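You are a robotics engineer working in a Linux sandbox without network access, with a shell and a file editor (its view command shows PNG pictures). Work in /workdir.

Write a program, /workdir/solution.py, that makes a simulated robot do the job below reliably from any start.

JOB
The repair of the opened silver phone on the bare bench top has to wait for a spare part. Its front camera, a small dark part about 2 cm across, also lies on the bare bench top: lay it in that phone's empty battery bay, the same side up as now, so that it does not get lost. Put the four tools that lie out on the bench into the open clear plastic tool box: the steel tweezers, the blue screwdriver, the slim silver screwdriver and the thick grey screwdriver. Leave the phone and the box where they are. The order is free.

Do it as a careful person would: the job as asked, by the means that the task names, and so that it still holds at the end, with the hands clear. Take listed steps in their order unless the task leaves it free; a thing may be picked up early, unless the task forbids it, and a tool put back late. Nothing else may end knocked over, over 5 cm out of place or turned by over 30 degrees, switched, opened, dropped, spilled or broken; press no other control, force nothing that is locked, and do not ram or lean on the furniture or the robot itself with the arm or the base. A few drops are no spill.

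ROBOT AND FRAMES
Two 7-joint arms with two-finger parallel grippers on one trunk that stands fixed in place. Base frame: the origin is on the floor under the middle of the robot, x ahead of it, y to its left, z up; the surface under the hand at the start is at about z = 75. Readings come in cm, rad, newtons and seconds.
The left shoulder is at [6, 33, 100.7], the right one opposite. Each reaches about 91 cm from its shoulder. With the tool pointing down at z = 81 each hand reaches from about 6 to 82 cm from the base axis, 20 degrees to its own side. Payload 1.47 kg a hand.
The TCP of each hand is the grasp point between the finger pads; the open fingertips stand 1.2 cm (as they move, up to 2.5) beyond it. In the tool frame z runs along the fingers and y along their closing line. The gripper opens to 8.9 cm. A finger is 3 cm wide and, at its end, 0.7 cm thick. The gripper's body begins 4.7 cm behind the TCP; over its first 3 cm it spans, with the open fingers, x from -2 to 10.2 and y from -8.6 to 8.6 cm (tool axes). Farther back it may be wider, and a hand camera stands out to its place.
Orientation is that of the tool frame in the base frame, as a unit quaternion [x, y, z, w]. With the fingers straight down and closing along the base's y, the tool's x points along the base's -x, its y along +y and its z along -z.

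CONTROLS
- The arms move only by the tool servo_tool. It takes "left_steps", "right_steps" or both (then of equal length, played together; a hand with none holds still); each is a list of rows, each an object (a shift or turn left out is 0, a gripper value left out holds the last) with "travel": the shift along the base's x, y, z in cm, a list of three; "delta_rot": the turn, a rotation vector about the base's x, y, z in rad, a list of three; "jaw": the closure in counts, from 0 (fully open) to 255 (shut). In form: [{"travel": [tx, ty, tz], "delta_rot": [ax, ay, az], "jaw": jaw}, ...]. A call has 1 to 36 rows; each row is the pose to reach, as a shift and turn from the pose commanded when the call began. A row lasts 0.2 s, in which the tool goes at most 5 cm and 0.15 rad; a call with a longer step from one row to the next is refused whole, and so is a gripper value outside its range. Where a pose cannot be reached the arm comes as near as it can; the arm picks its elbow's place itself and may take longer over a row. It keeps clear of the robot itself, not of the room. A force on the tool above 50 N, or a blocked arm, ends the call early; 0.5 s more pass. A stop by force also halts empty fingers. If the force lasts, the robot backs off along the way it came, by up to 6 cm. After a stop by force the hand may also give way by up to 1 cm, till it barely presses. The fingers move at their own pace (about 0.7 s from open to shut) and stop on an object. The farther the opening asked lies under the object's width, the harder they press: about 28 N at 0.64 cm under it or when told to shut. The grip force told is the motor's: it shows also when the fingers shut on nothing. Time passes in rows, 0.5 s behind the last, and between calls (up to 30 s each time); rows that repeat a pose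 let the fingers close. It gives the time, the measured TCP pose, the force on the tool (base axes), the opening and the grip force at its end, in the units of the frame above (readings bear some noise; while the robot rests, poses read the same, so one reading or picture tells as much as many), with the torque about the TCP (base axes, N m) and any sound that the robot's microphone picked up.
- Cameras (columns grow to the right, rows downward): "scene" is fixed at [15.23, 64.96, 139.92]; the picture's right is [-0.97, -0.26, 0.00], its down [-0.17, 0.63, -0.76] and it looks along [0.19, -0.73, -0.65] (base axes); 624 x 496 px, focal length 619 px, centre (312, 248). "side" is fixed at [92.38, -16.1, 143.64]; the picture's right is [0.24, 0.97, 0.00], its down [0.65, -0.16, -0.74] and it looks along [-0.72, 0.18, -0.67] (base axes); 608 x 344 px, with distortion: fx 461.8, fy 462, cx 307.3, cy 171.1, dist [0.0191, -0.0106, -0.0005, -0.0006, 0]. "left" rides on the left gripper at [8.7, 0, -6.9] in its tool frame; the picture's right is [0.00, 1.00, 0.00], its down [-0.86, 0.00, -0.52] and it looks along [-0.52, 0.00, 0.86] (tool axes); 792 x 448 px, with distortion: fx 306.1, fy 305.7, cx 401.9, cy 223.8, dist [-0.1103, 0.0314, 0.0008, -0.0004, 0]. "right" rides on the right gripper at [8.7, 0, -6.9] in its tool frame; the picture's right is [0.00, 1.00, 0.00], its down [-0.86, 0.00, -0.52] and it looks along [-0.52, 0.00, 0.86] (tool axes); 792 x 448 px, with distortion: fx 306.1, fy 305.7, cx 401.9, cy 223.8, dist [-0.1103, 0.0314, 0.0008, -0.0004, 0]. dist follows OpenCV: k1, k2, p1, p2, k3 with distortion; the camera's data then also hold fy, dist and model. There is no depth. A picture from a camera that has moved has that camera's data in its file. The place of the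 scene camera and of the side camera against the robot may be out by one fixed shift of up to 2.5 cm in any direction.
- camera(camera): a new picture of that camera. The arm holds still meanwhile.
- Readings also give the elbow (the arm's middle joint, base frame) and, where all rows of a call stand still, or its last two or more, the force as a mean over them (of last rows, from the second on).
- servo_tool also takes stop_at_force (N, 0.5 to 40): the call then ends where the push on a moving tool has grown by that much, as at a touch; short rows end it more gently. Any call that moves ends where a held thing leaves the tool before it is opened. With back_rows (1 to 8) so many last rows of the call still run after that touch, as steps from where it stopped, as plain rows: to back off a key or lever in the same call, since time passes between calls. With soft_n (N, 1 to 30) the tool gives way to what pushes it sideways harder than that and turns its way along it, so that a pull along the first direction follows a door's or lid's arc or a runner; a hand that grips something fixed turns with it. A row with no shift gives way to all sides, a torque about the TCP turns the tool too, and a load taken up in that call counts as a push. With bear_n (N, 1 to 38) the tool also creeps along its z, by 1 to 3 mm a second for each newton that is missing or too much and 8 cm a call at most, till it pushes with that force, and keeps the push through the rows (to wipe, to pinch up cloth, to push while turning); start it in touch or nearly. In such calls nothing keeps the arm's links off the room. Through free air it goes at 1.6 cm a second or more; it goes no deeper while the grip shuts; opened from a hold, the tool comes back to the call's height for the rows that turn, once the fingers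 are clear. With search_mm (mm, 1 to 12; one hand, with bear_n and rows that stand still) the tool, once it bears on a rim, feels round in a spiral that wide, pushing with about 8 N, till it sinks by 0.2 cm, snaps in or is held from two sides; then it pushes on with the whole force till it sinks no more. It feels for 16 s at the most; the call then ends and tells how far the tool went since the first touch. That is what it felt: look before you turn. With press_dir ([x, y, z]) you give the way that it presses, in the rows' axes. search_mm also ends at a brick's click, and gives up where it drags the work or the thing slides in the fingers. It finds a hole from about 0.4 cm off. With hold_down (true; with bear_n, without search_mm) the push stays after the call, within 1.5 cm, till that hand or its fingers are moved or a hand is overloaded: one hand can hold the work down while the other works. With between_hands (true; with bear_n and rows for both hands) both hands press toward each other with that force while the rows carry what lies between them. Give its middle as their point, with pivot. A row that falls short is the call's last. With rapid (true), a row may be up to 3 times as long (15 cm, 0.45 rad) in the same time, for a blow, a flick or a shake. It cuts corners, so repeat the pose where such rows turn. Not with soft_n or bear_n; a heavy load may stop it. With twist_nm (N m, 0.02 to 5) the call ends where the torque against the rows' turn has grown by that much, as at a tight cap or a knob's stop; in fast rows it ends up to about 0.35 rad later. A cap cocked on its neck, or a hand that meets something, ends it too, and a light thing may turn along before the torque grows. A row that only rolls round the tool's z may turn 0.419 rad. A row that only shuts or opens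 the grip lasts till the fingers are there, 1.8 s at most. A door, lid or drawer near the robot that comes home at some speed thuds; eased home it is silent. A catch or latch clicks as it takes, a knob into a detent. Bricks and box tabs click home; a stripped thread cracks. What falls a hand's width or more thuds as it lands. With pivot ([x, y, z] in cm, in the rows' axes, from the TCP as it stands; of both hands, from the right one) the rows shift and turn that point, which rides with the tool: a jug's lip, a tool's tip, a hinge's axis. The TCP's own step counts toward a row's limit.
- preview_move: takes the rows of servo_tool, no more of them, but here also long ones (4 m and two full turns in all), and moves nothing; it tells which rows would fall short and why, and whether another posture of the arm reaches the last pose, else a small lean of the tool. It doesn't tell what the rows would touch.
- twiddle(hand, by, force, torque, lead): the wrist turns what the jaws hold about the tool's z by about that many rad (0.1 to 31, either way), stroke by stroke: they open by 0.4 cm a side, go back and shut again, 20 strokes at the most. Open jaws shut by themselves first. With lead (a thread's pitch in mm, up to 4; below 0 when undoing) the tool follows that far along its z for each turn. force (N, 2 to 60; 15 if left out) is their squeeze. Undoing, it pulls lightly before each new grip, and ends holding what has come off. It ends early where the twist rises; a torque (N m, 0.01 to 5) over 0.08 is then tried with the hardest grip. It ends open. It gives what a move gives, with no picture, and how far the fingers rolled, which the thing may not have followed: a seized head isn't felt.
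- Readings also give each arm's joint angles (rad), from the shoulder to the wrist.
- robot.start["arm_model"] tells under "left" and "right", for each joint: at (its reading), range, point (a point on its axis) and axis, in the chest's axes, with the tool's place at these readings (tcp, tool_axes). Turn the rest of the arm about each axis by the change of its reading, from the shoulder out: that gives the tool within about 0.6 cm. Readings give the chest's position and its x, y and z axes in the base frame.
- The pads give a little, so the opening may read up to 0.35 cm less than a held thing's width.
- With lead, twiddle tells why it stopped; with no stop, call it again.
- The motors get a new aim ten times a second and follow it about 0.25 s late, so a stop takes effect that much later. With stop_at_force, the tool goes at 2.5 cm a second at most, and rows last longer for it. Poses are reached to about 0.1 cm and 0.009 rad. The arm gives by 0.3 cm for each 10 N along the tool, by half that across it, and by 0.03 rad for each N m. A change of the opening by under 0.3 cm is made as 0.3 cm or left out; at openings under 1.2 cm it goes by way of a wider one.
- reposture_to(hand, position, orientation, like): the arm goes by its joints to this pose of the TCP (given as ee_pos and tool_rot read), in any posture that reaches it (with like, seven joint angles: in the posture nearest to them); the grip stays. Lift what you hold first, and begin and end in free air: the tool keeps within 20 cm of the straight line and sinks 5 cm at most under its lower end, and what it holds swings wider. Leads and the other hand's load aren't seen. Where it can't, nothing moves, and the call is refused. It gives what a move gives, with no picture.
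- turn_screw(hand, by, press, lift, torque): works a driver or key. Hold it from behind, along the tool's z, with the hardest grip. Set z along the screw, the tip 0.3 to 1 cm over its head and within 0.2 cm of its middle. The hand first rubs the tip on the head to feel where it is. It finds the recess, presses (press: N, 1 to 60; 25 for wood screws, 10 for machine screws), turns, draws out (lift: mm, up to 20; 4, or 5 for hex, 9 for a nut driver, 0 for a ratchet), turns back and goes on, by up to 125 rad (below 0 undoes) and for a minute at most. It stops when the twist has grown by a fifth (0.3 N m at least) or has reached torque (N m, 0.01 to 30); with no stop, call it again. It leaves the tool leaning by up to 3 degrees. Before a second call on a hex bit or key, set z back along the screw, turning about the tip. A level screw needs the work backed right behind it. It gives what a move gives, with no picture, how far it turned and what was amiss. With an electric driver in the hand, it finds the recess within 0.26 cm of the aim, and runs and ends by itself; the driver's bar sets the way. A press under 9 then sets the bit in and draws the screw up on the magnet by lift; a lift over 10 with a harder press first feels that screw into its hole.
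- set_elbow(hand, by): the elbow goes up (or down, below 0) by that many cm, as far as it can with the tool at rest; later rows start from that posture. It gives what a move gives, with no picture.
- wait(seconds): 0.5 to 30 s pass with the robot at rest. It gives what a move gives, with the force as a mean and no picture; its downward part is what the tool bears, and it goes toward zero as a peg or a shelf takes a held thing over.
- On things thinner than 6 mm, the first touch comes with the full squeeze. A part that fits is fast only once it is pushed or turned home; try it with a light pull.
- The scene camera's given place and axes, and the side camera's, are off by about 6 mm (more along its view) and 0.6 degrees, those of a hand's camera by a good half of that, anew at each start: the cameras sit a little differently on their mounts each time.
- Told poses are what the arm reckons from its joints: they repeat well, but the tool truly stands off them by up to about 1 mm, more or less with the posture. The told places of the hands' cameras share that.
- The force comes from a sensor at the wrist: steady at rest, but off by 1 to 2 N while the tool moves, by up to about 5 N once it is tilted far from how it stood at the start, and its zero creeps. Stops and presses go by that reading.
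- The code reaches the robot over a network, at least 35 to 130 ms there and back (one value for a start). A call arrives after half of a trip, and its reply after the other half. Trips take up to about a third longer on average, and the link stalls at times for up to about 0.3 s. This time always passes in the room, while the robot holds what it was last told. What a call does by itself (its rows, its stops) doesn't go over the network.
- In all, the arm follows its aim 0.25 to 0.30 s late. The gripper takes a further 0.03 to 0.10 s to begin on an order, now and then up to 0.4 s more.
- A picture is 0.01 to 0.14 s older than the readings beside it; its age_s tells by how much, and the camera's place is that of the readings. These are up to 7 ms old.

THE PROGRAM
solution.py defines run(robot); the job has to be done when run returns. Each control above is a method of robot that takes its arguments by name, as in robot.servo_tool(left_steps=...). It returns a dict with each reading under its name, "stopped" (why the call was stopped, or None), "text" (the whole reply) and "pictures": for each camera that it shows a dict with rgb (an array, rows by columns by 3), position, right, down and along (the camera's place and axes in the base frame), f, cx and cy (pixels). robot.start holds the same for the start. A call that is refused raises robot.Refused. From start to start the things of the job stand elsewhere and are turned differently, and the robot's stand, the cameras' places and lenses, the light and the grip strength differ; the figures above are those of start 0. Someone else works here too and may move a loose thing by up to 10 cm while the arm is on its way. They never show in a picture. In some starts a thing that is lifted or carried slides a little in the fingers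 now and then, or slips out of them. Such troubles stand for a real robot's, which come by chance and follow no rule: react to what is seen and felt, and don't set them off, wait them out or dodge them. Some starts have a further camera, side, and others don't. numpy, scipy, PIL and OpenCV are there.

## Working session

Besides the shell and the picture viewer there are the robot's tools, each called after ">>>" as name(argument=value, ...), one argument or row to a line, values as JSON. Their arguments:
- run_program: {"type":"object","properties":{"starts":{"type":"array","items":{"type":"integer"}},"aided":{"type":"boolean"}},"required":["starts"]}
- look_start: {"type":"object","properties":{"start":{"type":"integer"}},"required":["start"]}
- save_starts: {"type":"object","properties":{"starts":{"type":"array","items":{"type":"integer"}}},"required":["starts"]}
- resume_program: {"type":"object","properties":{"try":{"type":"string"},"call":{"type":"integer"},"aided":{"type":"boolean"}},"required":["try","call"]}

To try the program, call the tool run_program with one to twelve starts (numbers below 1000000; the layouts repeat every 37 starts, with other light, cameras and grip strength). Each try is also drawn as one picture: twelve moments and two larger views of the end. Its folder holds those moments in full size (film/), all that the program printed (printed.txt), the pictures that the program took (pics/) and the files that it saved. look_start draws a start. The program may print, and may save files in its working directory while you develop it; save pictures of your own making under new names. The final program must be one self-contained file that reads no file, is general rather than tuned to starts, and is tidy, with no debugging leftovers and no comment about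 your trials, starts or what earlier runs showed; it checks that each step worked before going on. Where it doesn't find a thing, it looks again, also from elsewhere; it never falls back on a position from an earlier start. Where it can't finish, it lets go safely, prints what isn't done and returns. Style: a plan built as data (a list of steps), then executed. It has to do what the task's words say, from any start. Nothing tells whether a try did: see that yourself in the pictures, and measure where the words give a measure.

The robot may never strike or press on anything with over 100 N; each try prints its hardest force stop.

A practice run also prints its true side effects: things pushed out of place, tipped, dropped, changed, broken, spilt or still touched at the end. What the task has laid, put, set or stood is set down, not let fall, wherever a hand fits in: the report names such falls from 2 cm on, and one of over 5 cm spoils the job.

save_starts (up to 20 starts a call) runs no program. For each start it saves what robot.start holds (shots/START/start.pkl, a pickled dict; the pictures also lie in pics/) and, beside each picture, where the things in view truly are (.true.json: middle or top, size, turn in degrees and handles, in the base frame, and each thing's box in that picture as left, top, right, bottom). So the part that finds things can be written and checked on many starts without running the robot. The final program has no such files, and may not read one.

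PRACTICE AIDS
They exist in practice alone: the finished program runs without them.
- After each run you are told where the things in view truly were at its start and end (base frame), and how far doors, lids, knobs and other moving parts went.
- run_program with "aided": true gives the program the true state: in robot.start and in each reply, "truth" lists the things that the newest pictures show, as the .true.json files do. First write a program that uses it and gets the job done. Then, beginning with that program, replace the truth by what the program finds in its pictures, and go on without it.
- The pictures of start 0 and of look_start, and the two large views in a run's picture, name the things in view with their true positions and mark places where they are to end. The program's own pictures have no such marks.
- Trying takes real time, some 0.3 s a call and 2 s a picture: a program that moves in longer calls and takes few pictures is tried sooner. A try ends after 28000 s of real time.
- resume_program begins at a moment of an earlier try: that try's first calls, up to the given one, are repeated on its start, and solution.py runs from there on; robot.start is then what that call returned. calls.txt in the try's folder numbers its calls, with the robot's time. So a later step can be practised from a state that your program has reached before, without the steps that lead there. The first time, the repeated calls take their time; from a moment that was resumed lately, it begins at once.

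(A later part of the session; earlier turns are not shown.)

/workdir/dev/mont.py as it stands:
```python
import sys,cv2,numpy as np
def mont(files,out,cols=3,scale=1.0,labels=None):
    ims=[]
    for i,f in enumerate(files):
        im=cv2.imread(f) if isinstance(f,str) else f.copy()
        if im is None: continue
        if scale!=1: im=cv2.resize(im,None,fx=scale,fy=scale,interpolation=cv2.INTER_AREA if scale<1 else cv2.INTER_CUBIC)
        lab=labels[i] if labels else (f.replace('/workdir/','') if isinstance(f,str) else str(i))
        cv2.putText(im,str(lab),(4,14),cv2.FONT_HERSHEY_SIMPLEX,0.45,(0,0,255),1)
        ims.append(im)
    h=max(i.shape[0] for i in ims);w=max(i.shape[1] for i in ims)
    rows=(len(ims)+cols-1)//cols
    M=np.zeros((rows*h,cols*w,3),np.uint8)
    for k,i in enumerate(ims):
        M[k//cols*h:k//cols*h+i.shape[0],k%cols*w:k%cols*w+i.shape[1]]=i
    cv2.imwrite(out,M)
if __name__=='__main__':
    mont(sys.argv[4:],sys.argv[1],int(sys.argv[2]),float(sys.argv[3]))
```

View /workdir/dev/end_box.png

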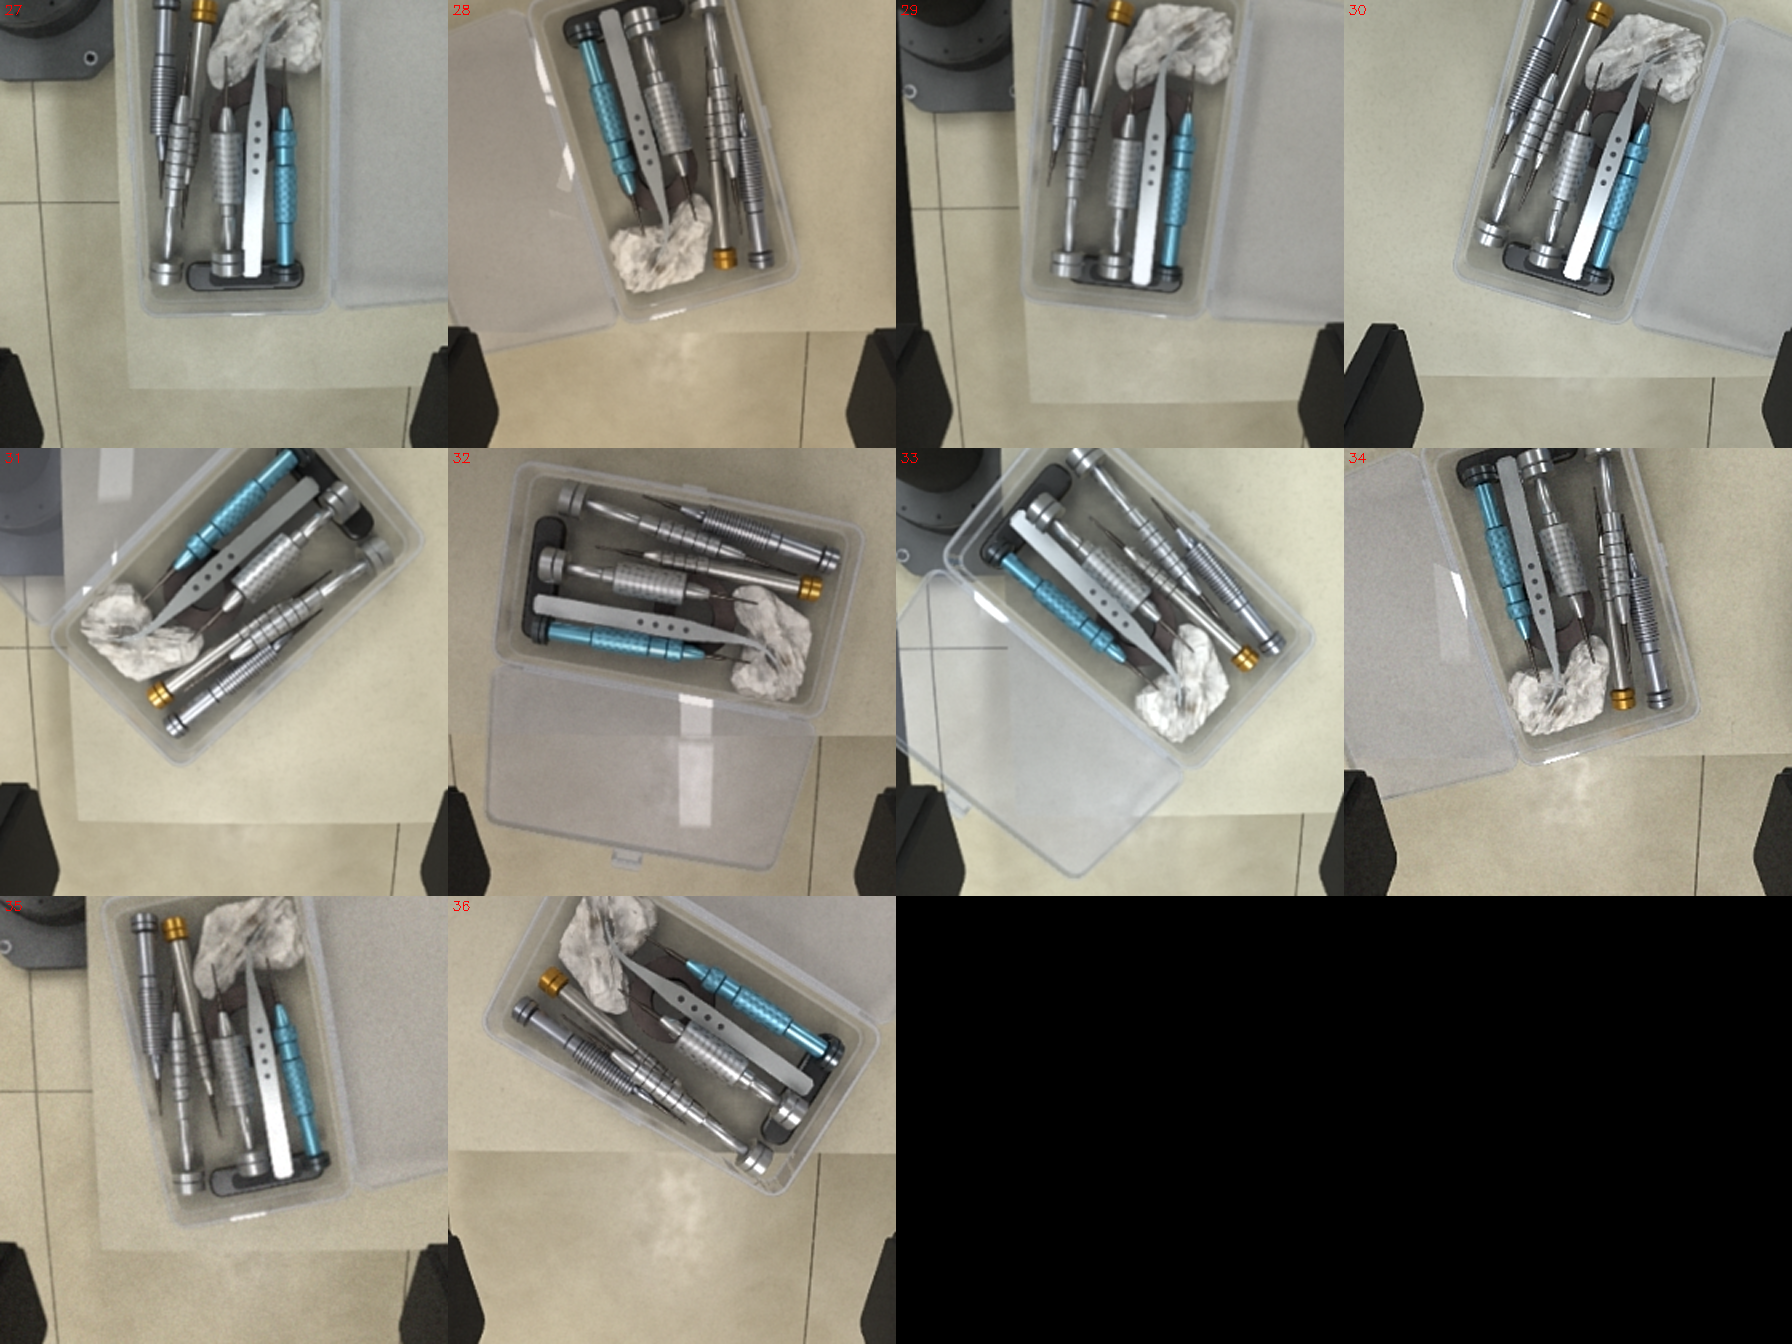

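View /workdir/dev/end_phone.png

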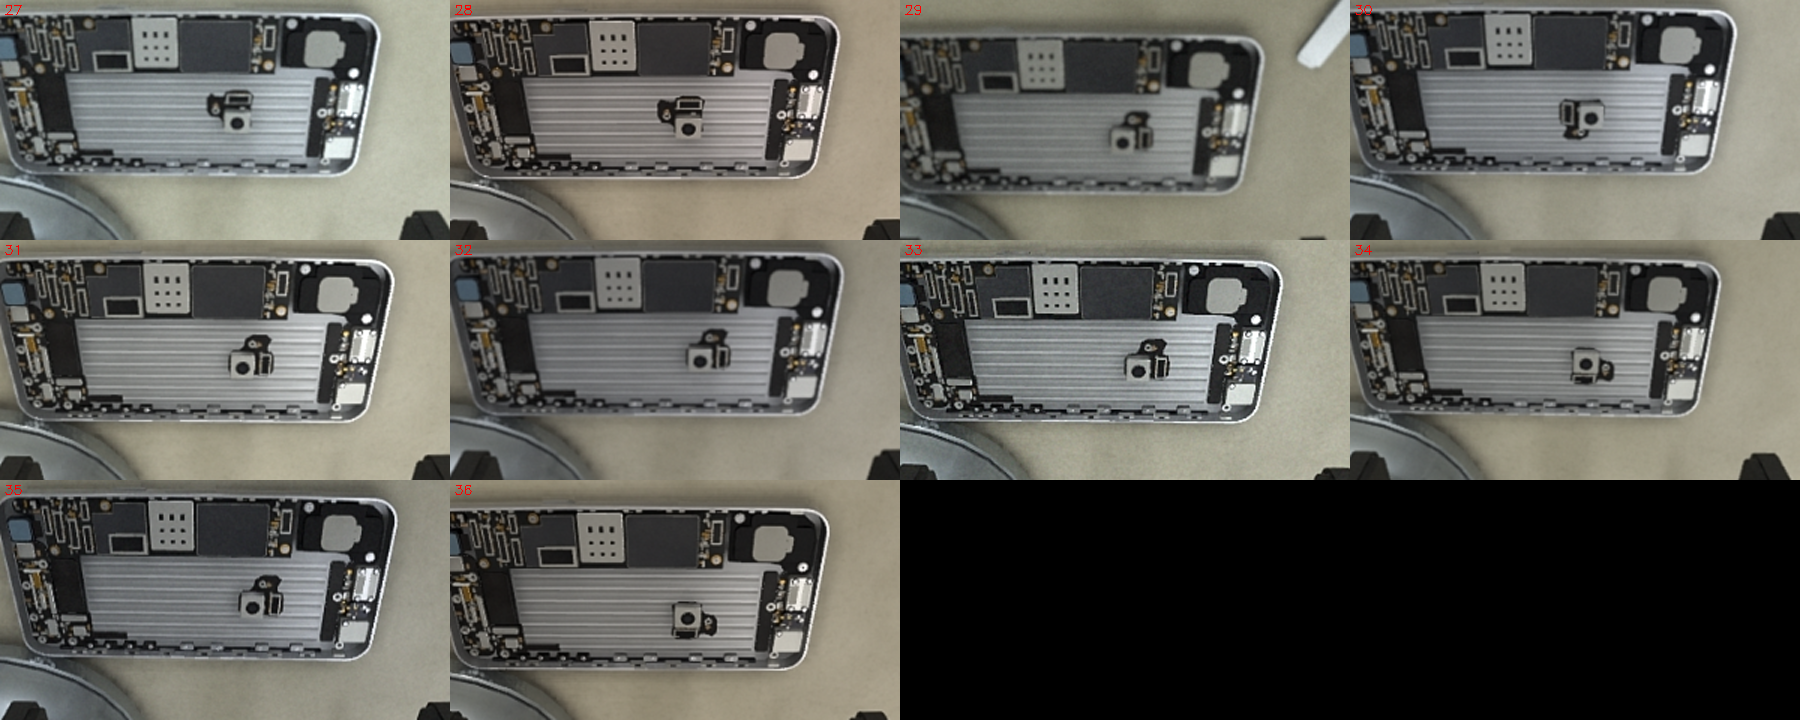

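```bash
cd /workdir/dev && cat > v2.py <<'E'
import glob,cv2
from mont import mont
S=[];L=[]
for s in range(27,37):
    l=sorted(glob.glob(f'/workdir/runs/028_start{s}/pics/*_left.png'))
    p=cv2.imread(l[2]);h,w=p.shape[:2]
    S.append(p[h//2-70:h//2+70,w//2-70:w//2+80]);L.append(str(s))
mont(S,'start_cam.png',5,1.6,L)
M=[];L=[]
for s in (28,30,35,36):
    side='right' if s==36 else 'left'
    l=sorted(glob.glob(f'/workdir/runs/028_start{s}/pics/*_{side}.png'))
    k=4 if s==36 else 2
    for f in l[k:k+3]: M.append(f);L.append(f'{s} {f[-13:]}')
mont(M,'moved.png',3,0.55,L)
E
python v2.py; cd ..; md5sum solution.py runs/028_start36/solution.py; grep -n "print(\|#" solution.py | grep -v -- "# --"
```

```text
3c964f8c4681b714186401437e2d0238  solution.py
3c964f8c4681b714186401437e2d0238  runs/028_start36/solution.py
89:# Straight stretches of an open finger's silhouette, in the tool frame.
257:                if layer == GREY:  # so that a much greyer neighbour does not swamp the thing
537:    for pose in (before.pose, after.pose):  # the holder may have been nudged, but not the bench
765:# The tools go side by side, their heavy ends on the rubber block and away from the cotton wad.
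1103:            print(f"Setback: {setback}")
1130:                print(f"Not done: {step.thing.name} into the {step.holder.name}.")
```

View /workdir/dev/start_cam.png

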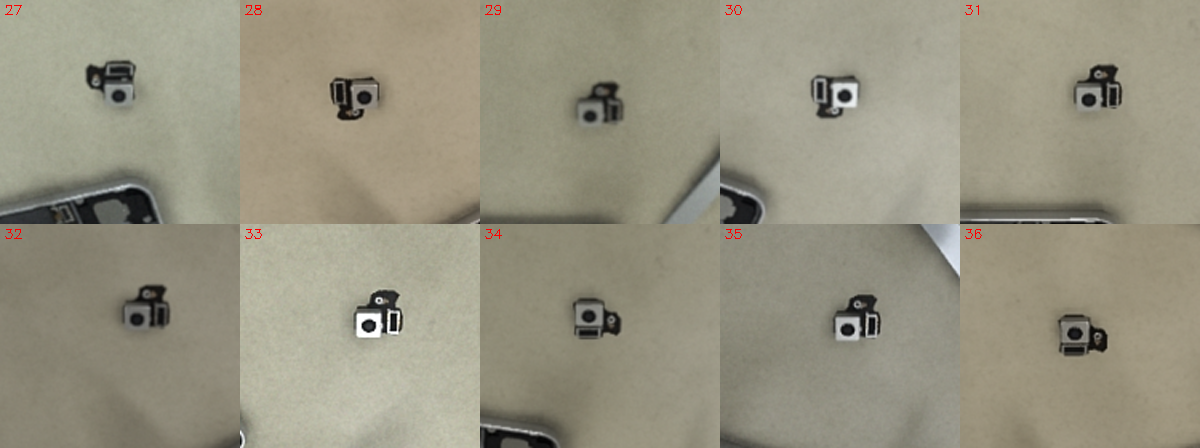

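View /workdir/dev/moved.png

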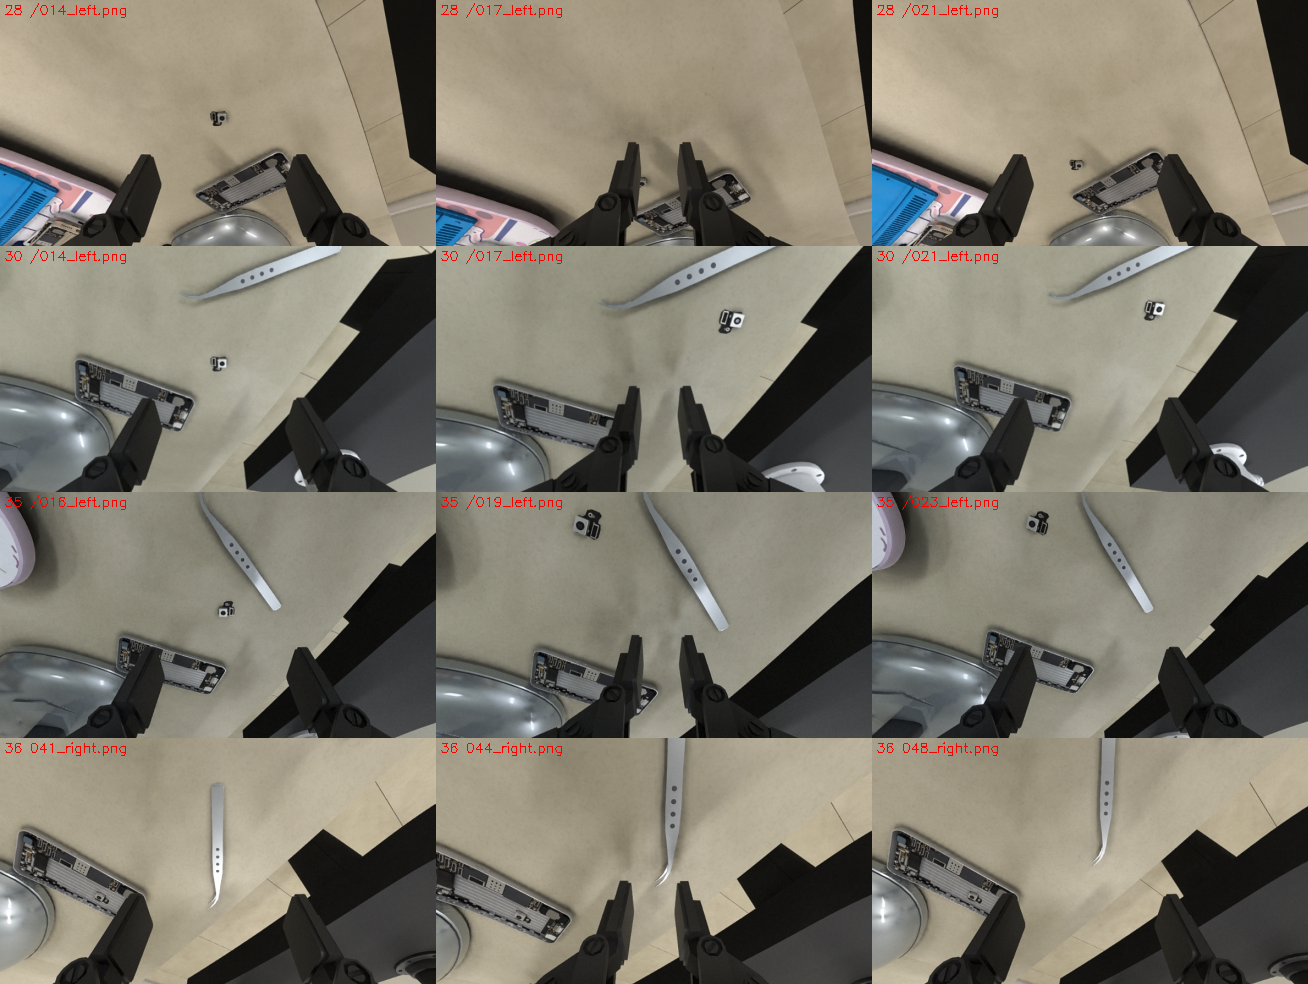

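>>> run_program(
  starts=[5001,77777,123456,314159,271828,654321,424250,808097,1717,90210,55555,31337],
  aided=false,
)

```text
start 5001: the program ran to its end; ended at 266 s after 109 calls; force stops 0; side effects: none; picture: runs/029_start5001/film.png
truly, at the start (base frame, cm): front camera middle [40.6, 16.1, 75.2], turned 79.0 degrees; silver housing battery bay top [46.6, 23.9, 75.1], turned -90.0 degrees; curved tweezers middle [39.6, 1.2, 75.1], turned -9.0 degrees; clear tool box top [37.6, -34.1, 75.2], turned -110.0 degrees; five-point screwdriver middle [41.2, -10.0, 75.6], turned -90.0 degrees; cross screwdriver middle [41.8, -5.0, 75.7], turned -91.0 degrees; three-point screwdriver middle [41.8, -15.0, 75.8], turned -90.0 degrees; fan rotor middle [59.7, 30.9, 115.6], turned to -0.2 degrees (shut 0.0, open 360.0); tilting fan head middle [59.7, 33.9, 115.7], turned to -0.0 degrees (shut 0.0, open 30.0); flat screwdriver swivel middle [37.2, -26.0, 75.9], turned to 0.0 degrees (shut 0.0, open 360.0); brass-capped screwdriver swivel middle [38.8, -27.2, 75.8], turned to -0.2 degrees (shut 0.0, open 360.0); fan dial middle [56.6, 38.1, 95.1], turned to 0.0 degrees (shut 0.0, open 120.0); three-point screwdriver swivel middle [36.2, -15.0, 75.9], turned to -0.0 degrees (shut 0.0, open 360.0); cotton wad middle [41.3, -29.6, 75.9]; flat screwdriver middle [35.0, -30.9, 75.9], turned 156.0 degrees; brass-capped screwdriver middle [35.9, -32.5, 75.7], turned 151.0 degrees
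truly, at the end (base frame, cm): front camera middle [45.5, 24.2, 75.3], turned 89.0 degrees; silver housing battery bay top [46.6, 23.9, 75.1], turned -90.0 degrees; curved tweezers middle [39.3, -35.5, 76.3], turned 69.0 degrees; clear tool box top [37.9, -34.3, 75.2], turned -108.0 degrees; five-point screwdriver middle [35.1, -33.4, 75.8], turned -15.0 degrees; cross screwdriver middle [40.2, -35.9, 76.8], turned -19.0 degrees; three-point screwdriver middle [37.3, -34.7, 77.0], turned -19.0 degrees; tweezer arm middle [38.7, -36.3, 76.7], turned to 3.2 degrees (shut 0.0, open 3.0); cross screwdriver swivel middle [38.3, -41.3, 76.9], turned to -1.7 degrees (shut 0.0, open 360.0); three-point screwdriver swivel middle [35.6, -39.9, 76.9], turned to -0.8 degrees (shut 0.0, open 360.0); tool box lid middle [47.6, -37.6, 76.1], turned to 188.0 degrees (shut 0.0, open 188.0); ring magnet middle [39.2, -33.5, 75.7], turned -109.0 degrees; tool box middle [37.7, -34.3, 76.2], turned -108.0 degrees; cotton wad middle [41.4, -29.7, 75.8]; brass-capped screwdriver middle [36.6, -33.0, 75.7], turned 163.0 degrees; rubber press block middle [36.1, -41.2, 75.6], turned -108.0 degrees
truly, parts that move: fan rotor turns from 0 (shut) to 360 (open) degrees: -0.2 at the start, -0.2 to -0.2 on the way, -0.2 at the end; tilting fan head turns from 0 (shut) to 30 (open) degrees: -0 at the start, -0 to -0 on the way, -0 at the end; flat screwdriver swivel turns from 0 (shut) to 360 (open) degrees: 0 at the start, -3.6 to 0 on the way, -0.1 at the end; brass-capped screwdriver swivel turns from 0 (shut) to 360 (open) degrees: -0.2 at the start, -2.8 to 1.9 on the way, -2.8 at the end; fan dial turns from 0 (shut) to 120 (open) degrees: 0 at the start, 0 to 0 on the way, 0 at the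 end; three-point screwdriver swivel turns from 0 (shut) to 360 (open) degrees: -0 at the start, -2.9 to 0.5 on the way, -0.8 at the end; five-point screwdriver swivel turns from 0 (shut) to 360 (open) degrees: 0.1 at the start, -25.8 to 8.2 on the way, -3.9 at the end; tool box lid turns from 0 (shut) to 188 (open) degrees: 188 at the start, 188 to 188 on the way, 188 at the end

start 77777: the program ran to its end; ended at 274 s after 109 calls; force stops 0; side effects: none; picture: runs/029_start77777/film.png
truly, at the start (base frame, cm): front camera middle [39.2, 13.5, 75.2], turned 107.0 degrees; silver housing battery bay top [46.6, 23.9, 75.1], turned -90.0 degrees; curved tweezers middle [47.5, 9.9, 75.1], turned -155.0 degrees; clear tool box top [37.4, -29.3, 75.2], turned 108.0 degrees; five-point screwdriver middle [41.2, -10.0, 75.6], turned -90.0 degrees; cross screwdriver middle [41.8, -5.0, 75.7], turned -91.0 degrees; three-point screwdriver middle [41.8, -15.0, 75.8], turned -90.0 degrees; fan dial middle [56.6, 38.1, 95.1], turned to 0.0 degrees (shut 0.0, open 120.0); fan rotor middle [59.7, 30.9, 115.6], turned to -0.2 degrees (shut 0.0, open 360.0); speaker module middle [42.0, 21.0, 75.3], turned -90.0 degrees; tilting fan head middle [59.7, 33.9, 115.7], turned to -0.0 degrees (shut 0.0, open 30.0); logic board middle [47.9, 22.1, 75.3], turned -90.0 degrees; flat screwdriver middle [41.4, -30.2, 75.9], turned 15.0 degrees; opened phone middle [47.0, 23.0, 75.3], turned -90.0 degrees; brass-capped screwdriver middle [39.7, -29.5, 75.7], turned 10.0 degrees; flat screwdriver swivel middle [42.8, -35.4, 75.9], turned to 0.0 degrees (shut 0.0, open 360.0)
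truly, at the end (base frame, cm): front camera middle [45.4, 24.2, 75.3], turned 89.0 degrees; silver housing battery bay top [46.6, 23.9, 75.1], turned -90.0 degrees; curved tweezers middle [35.6, -29.7, 76.3], turned -77.0 degrees; clear tool box top [37.1, -29.3, 75.2], turned 110.0 degrees; five-point screwdriver middle [39.7, -28.4, 76.7], turned -157.0 degrees; cross screwdriver middle [34.2, -29.5, 76.8], turned -160.0 degrees; three-point screwdriver middle [37.0, -28.7, 77.0], turned -165.0 degrees; flat screwdriver swivel middle [42.7, -35.2, 75.9], turned to 13.1 degrees (shut 0.0, open 360.0); brass-capped screwdriver swivel middle [40.6, -35.4, 75.8], turned to 14.4 degrees (shut 0.0, open 360.0); flat screwdriver middle [41.5, -30.0, 75.9], turned 14.0 degrees; cotton wad middle [37.1, -35.1, 75.8]; brass-capped screwdriver middle [39.5, -29.4, 75.7], turned 10.0 degrees; tweezer arm middle [35.6, -28.7, 76.7], turned to 3.2 degrees (shut 0.0, open 3.0); ring magnet middle [36.5, -30.8, 75.7], turned 109.0 degrees; tool box middle [37.2, -29.2, 76.2], turned 110.0 degrees; three-point screwdriver swivel middle [35.5, -23.3, 76.9], turned to 37.0 degrees (shut 0.0, open 360.0)
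truly, parts that move: fan dial turns from 0 (shut) to 120 (open) degrees: 0 at the start, 0 to 0 on the way, 0 at the end; fan rotor turns from 0 (shut) to 360 (open) degrees: -0.2 at the start, -0.2 to -0.2 on the way, -0.2 at the end; tilting fan head turns from 0 (shut) to 30 (open) degrees: -0 at the start, -0 to -0 on the way, -0 at the end; flat screwdriver swivel turns from 0 (shut) to 360 (open) degrees: 0 at the start, -0.1 to 13.1 on the way, 13.1 at the end; brass-capped screwdriver swivel turns from 0 (shut) to 360 (open) degrees: -0.1 at the start, -1.8 to 14.4 on the way, 14.4 at the end; three-point screwdriver swivel turns from 0 (shut) to 360 (open) degrees: -0 at the start, -0.7 to 37 on the way, 37 at the end; tool box lid turns from 0 (shut) to 188 (open) degrees: 188 at the start, 188 to 188 on the way, 188 at the end; cross screwdriver swivel turns from 0 (shut) to 360 (open) degrees: 0.1 at the start, -3.8 to 2.8 on the way, -0.1 at the end

start 123456: the program ran to its end; ended at 281 s after 118 calls; force stops 0; side effects: none; picture: runs/029_start123456/film.png
truly, at the start (base frame, cm): front camera middle [34.7, 10.5, 75.2], turned 67.0 degrees; silver housing battery bay top [41.6, 18.9, 75.1], turned -90.0 degrees; curved tweezers middle [45.4, -5.0, 75.1], turned -6.0 degrees; clear tool box top [41.6, -37.7, 75.2], turned 154.0 degrees; five-point screwdriver middle [36.2, -15.0, 75.6], turned -90.0 degrees; cross screwdriver middle [36.8, -10.0, 75.7], turned -91.0 degrees; three-point screwdriver middle [36.8, -20.0, 75.8], turned -90.0 degrees; fan rotor middle [54.7, 26.0, 115.6], turned to -0.2 degrees (shut 0.0, open 360.0); tilting fan head middle [54.7, 28.9, 115.7], turned to -0.0 degrees (shut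 0.0, open 30.0); flat screwdriver middle [45.1, -35.5, 75.9], turned 60.0 degrees; flat screwdriver swivel middle [49.7, -38.2, 75.9], turned to 0.0 degrees (shut 0.0, open 360.0); brass-capped screwdriver middle [43.4, -36.2, 75.7], turned 55.0 degrees; brass-capped screwdriver swivel middle [48.3, -39.7, 75.8], turned to -0.2 degrees (shut 0.0, open 360.0); cotton wad middle [45.6, -41.9, 75.9]; tool box middle [41.7, -37.6, 76.2], turned 154.0 degrees; ring magnet middle [42.2, -39.2, 75.7], turned 153.0 degrees
truly, at the end (base frame, cm): front camera middle [40.3, 19.2, 75.3], turned 90.0 degrees; silver housing battery bay top [41.6, 18.9, 75.1], turned -90.0 degrees; curved tweezers middle [40.3, -38.8, 76.3], turned -26.0 degrees; clear tool box top [41.6, -37.5, 75.2], turned 154.0 degrees; five-point screwdriver middle [43.3, -35.1, 75.8], turned -123.0 degrees; cross screwdriver middle [39.8, -39.5, 76.8], turned -116.0 degrees; three-point screwdriver middle [41.3, -37.0, 77.0], turned -116.0 degrees; tweezer arm middle [39.6, -38.1, 76.7], turned to 3.2 degrees (shut 0.0, open 3.0); three-point screwdriver swivel middle [36.3, -34.6, 76.9], turned to -0.2 degrees (shut 0.0, open 360.0); cross screwdriver swivel middle [34.6, -37.0, 76.9], turned to 0.0 degrees (shut 0.0, open 360.0); tool box middle [41.7, -37.4, 76.2], turned 154.0 degrees; brass-capped screwdriver middle [43.1, -36.4, 75.7], turned 63.0 degrees; ring magnet middle [42.3, -39.0, 75.7], turned 153.0 degrees; flat screwdriver middle [45.3, -34.9, 75.9], turned 57.0 degrees; five-point screwdriver swivel middle [37.8, -31.5, 76.1], turned to 71.9 degrees (shut 0.0, open 360.0); cotton wad middle [45.7, -41.6, 75.8]
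truly, parts that move: fan rotor turns from 0 (shut) to 360 (open) degrees: -0.2 at the start, -0.2 to -0.2 on the way, -0.2 at the end; tilting fan head turns from 0 (shut) to 30 (open) degrees: -0 at the start, -0 to -0 on the way, -0 at the end; flat screwdriver swivel turns from 0 (shut) to 360 (open) degrees: 0 at the start, 0 to 0 on the way, 0 at the end; brass-capped screwdriver swivel turns from 0 (shut) to 360 (open) degrees: -0.2 at the start, -3.3 to 0.6 on the way, 0 at the end; fan dial turns from 0 (shut) to 120 (open) degrees: 0 at the start, 0 to 0 on the way, 0 at the end; tool box lid turns from 0 (shut) to 188 (open) degrees: 188 at the start, 188 to 188 on the way, 188 at the end; tweezer arm turns from 0 (shut) to 3 (open) degrees: 3.2 at the start, -0 to 3.2 on the way, 3.2 at the end; cross screwdriver swivel turns from 0 (shut) to 360 (open) degrees: 0.1 at the start, -0.9 to 2.4 on the way, 0 at the end
Setback: the front camera had moved
Setback: the front camera lay otherwise than expected

start 314159: the program ran to its end; ended at 264 s after 110 calls; force stops 0; side effects: none; picture: runs/029_start314159/film.png
truly, at the start (base frame, cm): front camera middle [36.0, 14.0, 75.2], turned -90.0 degrees; silver housing battery bay top [41.6, 23.9, 75.1], turned -90.0 degrees; curved tweezers middle [30.0, 15.2, 75.1], turned -118.0 degrees; clear tool box top [32.1, -29.2, 75.2], turned -98.0 degrees; five-point screwdriver middle [36.2, -10.0, 75.6], turned -90.0 degrees; cross screwdriver middle [36.8, -5.0, 75.7], turned -91.0 degrees; three-point screwdriver middle [36.8, -15.0, 75.8], turned -90.0 degrees; fan rotor middle [54.7, 30.9, 115.6], turned to -0.2 degrees (shut 0.0, open 360.0); tool box lid middle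 [42.3, -30.7, 76.2], turned to 188.0 degrees (shut 0.0, open 188.0); tilting fan head middle [54.7, 33.9, 115.7], turned to -0.0 degrees (shut 0.0, open 30.0); cotton wad middle [34.8, -24.1, 75.9]; brass-capped screwdriver swivel middle [31.9, -22.2, 75.8], turned to -0.2 degrees (shut 0.0, open 360.0); three-point screwdriver swivel middle [31.2, -15.0, 75.9], turned to -0.0 degrees (shut 0.0, open 360.0); ring magnet middle [33.3, -28.2, 75.7], turned -99.0 degrees; flat screwdriver swivel middle [30.0, -21.3, 75.9], turned to 0.0 degrees (shut 0.0, open 360.0); tool box middle [32.0, -29.2, 76.2], turned -98.0 degrees
truly, at the end (base frame, cm): front camera middle [39.7, 23.7, 75.3], turned -91.0 degrees; silver housing battery bay top [41.6, 23.9, 75.1], turned -90.0 degrees; curved tweezers middle [33.8, -30.3, 76.3], turned 80.0 degrees; clear tool box top [32.3, -29.3, 75.2], turned -97.0 degrees; five-point screwdriver middle [29.3, -28.9, 76.3], turned -15.0 degrees; cross screwdriver middle [35.0, -30.5, 76.8], turned -5.0 degrees; three-point screwdriver middle [32.0, -29.9, 77.0], turned -7.0 degrees; cross screwdriver swivel middle [34.5, -36.2, 76.9], turned to -35.9 degrees (shut 0.0, open 360.0); tool box lid middle [42.5, -30.6, 76.1], turned to 188.0 degrees (shut 0.0, open 188.0); tweezer arm middle [33.3, -31.2, 76.7], turned to 3.2 degrees (shut 0.0, open 3.0); three-point screwdriver swivel middle [31.4, -35.4, 76.9], turned to -0.3 degrees (shut 0.0, open 360.0); rubber press block middle [31.9, -36.4, 75.6], turned -97.0 degrees; ring magnet middle [33.5, -28.2, 75.7], turned -98.0 degrees; tool box middle [32.2, -29.3, 76.2], turned -97.0 degrees; five-point screwdriver swivel middle [27.7, -35.2, 76.1], turned to 49.6 degrees (shut 0.0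, open 360.0); cotton wad middle [34.8, -24.1, 75.8]
truly, parts that move: fan rotor turns from 0 (shut) to 360 (open) degrees: -0.2 at the start, -0.2 to -0.2 on the way, -0.2 at the end; tool box lid turns from 0 (shut) to 188 (open) degrees: 188 at the start, 188 to 188 on the way, 188 at the end; tilting fan head turns from 0 (shut) to 30 (open) degrees: -0 at the start, -0 to -0 on the way, -0 at the end; brass-capped screwdriver swivel turns from 0 (shut) to 360 (open) degrees: -0.2 at the start, -4.1 to 0.7 on the way, -0.1 at the end; three-point screwdriver swivel turns from 0 (shut) to 360 (open) degrees: -0 at the start, -0.7 to -0 on the way, -0.3 at the end; flat screwdriver swivel turns from 0 (shut) to 360 (open) degrees: 0 at the start, 0 to 2.5 on the way, 2.5 at the end; fan dial turns from 0 (shut) to 120 (open) degrees: 0 at the start, 0 to 0 on the way, 0 at the end; cross screwdriver swivel turns from 0 (shut) to 360 (open) degrees: 0.1 at the start, -35.9 to 5.6 on the way, -35.9 at the end

start 271828: the program ran to its end; ended at 382 s after 167 calls; force stops 0; side effects: none; picture: runs/029_start271828/film.png
truly, at the start (base frame, cm): front camera middle [34.2, 13.3, 75.2], turned 154.0 degrees; silver housing battery bay top [41.6, 23.9, 75.1], turned -90.0 degrees; curved tweezers middle [45.1, 14.5, 75.1], turned 3.0 degrees; clear tool box top [32.3, -29.0, 75.2], turned 1.0 degrees; five-point screwdriver middle [36.2, -10.0, 75.6], turned -90.0 degrees; cross screwdriver middle [36.8, -5.0, 75.7], turned -91.0 degrees; three-point screwdriver middle [37.2, -14.9, 76.6], turned -91.0 degrees; fan rotor middle [54.7, 30.9, 115.6], turned to -0.2 degrees (shut 0.0, open 360.0); tilting fan head middle [54.7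, 33.9, 115.7], turned to -0.0 degrees (shut 0.0, open 30.0); fan dial middle [51.6, 38.1, 95.1], turned to 0.0 degrees (shut 0.0, open 120.0); three-point screwdriver swivel middle [31.7, -14.8, 77.5], turned to -0.0 degrees (shut 0.0, open 360.0); rubber press block middle [39.3, -28.3, 75.6], turned 1.0 degrees; tool box lid middle [32.1, -18.7, 76.1], turned to 188.0 degrees (shut 0.0, open 188.0); tool box middle [32.3, -29.1, 76.2], turned 1.0 degrees; ring magnet middle [31.1, -28.0, 75.7], turned 0.0 degrees; brass-capped screwdriver middle [31.4, -31.1, 75.7], turned -98.0 degrees
truly, at the end (base frame, cm): front camera middle [39.6, 24.3, 75.3], turned 179.0 degrees; silver housing battery bay top [41.6, 23.9, 75.1], turned -90.0 degrees; curved tweezers middle [32.2, -26.8, 76.3], turned -177.0 degrees; clear tool box top [32.3, -28.9, 75.2], turned 1.0 degrees; five-point screwdriver middle [32.4, -31.9, 76.5], turned 82.0 degrees; cross screwdriver middle [33.5, -24.9, 76.5], turned -87.0 degrees; three-point screwdriver middle [33.6, -29.3, 77.0], turned 91.0 degrees; three-point screwdriver swivel middle [39.2, -29.2, 76.9], turned to -0.8 degrees (shut 0.0, open 360.0); five-point screwdriver swivel middle [38.9, -32.5, 76.1], turned to 28.6 degrees (shut 0.0, open 360.0); rubber press block middle [39.4, -28.1, 75.6], turned 2.0 degrees; cross screwdriver swivel middle [39.1, -24.6, 76.9], turned to 84.9 degrees (shut 0.0, open 360.0); tweezer arm middle [33.2, -27.0, 76.7], turned to 3.2 degrees (shut 0.0, open 3.0); tool box middle [32.3, -29.0, 76.2], turned 1.0 degrees; brass-capped screwdriver middle [31.5, -31.1, 75.7], turned -98.0 degrees; flat screwdriver middle [30.3, -32.7, 75.9], turned -95.0 degrees; ring magnet middle [31.1, -27.9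, 75.7], turned 1.0 degrees
truly, parts that move: fan rotor turns from 0 (shut) to 360 (open) degrees: -0.2 at the start, -0.2 to -0.2 on the way, -0.2 at the end; tilting fan head turns from 0 (shut) to 30 (open) degrees: -0 at the start, -0 to -0 on the way, -0 at the end; fan dial turns from 0 (shut) to 120 (open) degrees: 0 at the start, 0 to 0 on the way, 0 at the end; three-point screwdriver swivel turns from 0 (shut) to 360 (open) degrees: -0 at the start, -0.8 to 19.3 on the way, -0.8 at the end; tool box lid turns from 0 (shut) to 188 (open) degrees: 188 at the start, 188 to 188 on the way, 188 at the end; five-point screwdriver swivel turns from 0 (shut) to 360 (open) degrees: 0.1 at the start, -25 to 28.6 on the way, 28.6 at the end; flat screwdriver swivel turns from 0 (shut) to 360 (open) degrees: 0 at the start, -0.2 to 2.2 on the way, -0 at the end; brass-capped screwdriver swivel turns from 0 (shut) to 360 (open) degrees: -0.1 at the start, -3.3 to 35.9 on the way, 35.9 at the end
Setback: the front camera had moved
Setback: the front camera lay otherwise than expected
Setback: the fingers met something beside the thick grey screwdriver
Setback: the fingers met something beside the thick grey screwdriver

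start 654321: the program ran to its end; ended at 275 s after 109 calls; force stops 0; side effects: none; picture: runs/029_start654321/film.png
truly, at the start (base frame, cm): front camera middle [36.0, 19.0, 75.2], turned -90.0 degrees; silver housing battery bay top [41.6, 28.9, 75.1], turned -90.0 degrees; curved tweezers middle [43.3, 10.0, 75.1], turned -82.0 degrees; clear tool box top [40.7, -30.3, 75.2], turned 69.0 degrees; five-point screwdriver middle [36.2, -5.0, 75.6], turned -90.0 degrees; cross screwdriver middle [36.8, 0.0, 75.7], turned -91.0 degrees; three-point screwdriver middle [36.8, -10.0, 75.8], turned -90.0 degrees; fan rotor middle [54.7, 35.9, 115.6], turned to -0.2 degrees (shut 0.0, open 360.0); tilting fan head middle [54.7, 38.9, 115.7], turned to -0.0 degrees (shut 0.0, open 30.0); fan dial middle [51.6, 43.1, 95.1], turned to 0.0 degrees (shut 0.0, open 120.0); logic board middle [42.9, 27.1, 75.3], turned -90.0 degrees; speaker module middle [37.0, 26.0, 75.3], turned -90.0 degrees; rear camera middle [48.1, 25.9, 75.3], turned -90.0 degrees; opened phone middle [42.0, 28.0, 75.3], turned -90.0 degrees; tweezer arm middle [43.5, 10.9, 75.5], turned to 3.2 degrees (shut 0.0, open 3.0); rubber press block middle [42.7, -23.5, 75.6], turned 70.0 degrees
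truly, at the end (base frame, cm): front camera middle [39.7, 28.7, 75.3], turned -91.0 degrees; silver housing battery bay top [41.6, 28.9, 75.1], turned -90.0 degrees; curved tweezers middle [39.3, -28.8, 76.3], turned -113.0 degrees; clear tool box top [40.4, -30.2, 75.2], turned 70.0 degrees; five-point screwdriver middle [43.1, -31.3, 75.8], turned 162.0 degrees; cross screwdriver middle [38.3, -27.9, 76.8], turned 160.0 degrees; three-point screwdriver middle [40.7, -29.6, 77.0], turned 158.0 degrees; flat screwdriver middle [43.4, -33.5, 75.9], turned -27.0 degrees; flat screwdriver swivel middle [41.0, -38.3, 75.9], turned to 0.0 degrees (shut 0.0, open 360.0); brass-capped screwdriver swivel middle [39.6, -37.2, 75.8], turned to -0.4 degrees (shut 0.0, open 360.0); brass-capped screwdriver middle [41.7, -31.5, 75.7], turned -20.0 degrees; cotton wad middle [36.8, -34.7, 75.8]; tweezer arm middle [39.9, -28.1, 76.7], turned to 3.2 degrees (shut 0.0, open 3.0); ring magnet middle [39.1, -30.9, 75.7], turned 70.0 degrees; tool box middle [40.5, -30.2, 76.2], turned 70.0 degrees; three-point screwdriver swivel middle [42.8, -24.4, 77.0], turned to 15.3 degrees (shut 0.0, open 360.0)
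truly, parts that move: fan rotor turns from 0 (shut) to 360 (open) degrees: -0.2 at the start, -0.2 to -0.2 on the way, -0.2 at the end; tilting fan head turns from 0 (shut) to 30 (open) degrees: -0 at the start, -0 to -0 on the way, -0 at the end; fan dial turns from 0 (shut) to 120 (open) degrees: 0 at the start, 0 to 0 on the way, 0 at the end; tweezer arm turns from 0 (shut) to 3 (open) degrees: 3.2 at the start, -0 to 3.2 on the way, 3.2 at the end; three-point screwdriver swivel turns from 0 (shut) to 360 (open) degrees: -0 at the start, -0.2 to 15.3 on the way, 15.3 at the end; tool box lid turns from 0 (shut) to 188 (open) degrees: 188 at the start, 188 to 188 on the way, 188 at the end; flat screwdriver swivel turns from 0 (shut) to 360 (open) degrees: 0 at the start, 0 to 2.1 on the way, 0 at the end; brass-capped screwdriver swivel turns from 0 (shut) to 360 (open) degrees: -0.3 at the start, -0.4 to 0.8 on the way, -0.4 at the end

start 424250: the program ran to its end; ended at 260 s after 109 calls; force stops 0; side effects: none; picture: runs/029_start424250/film.png
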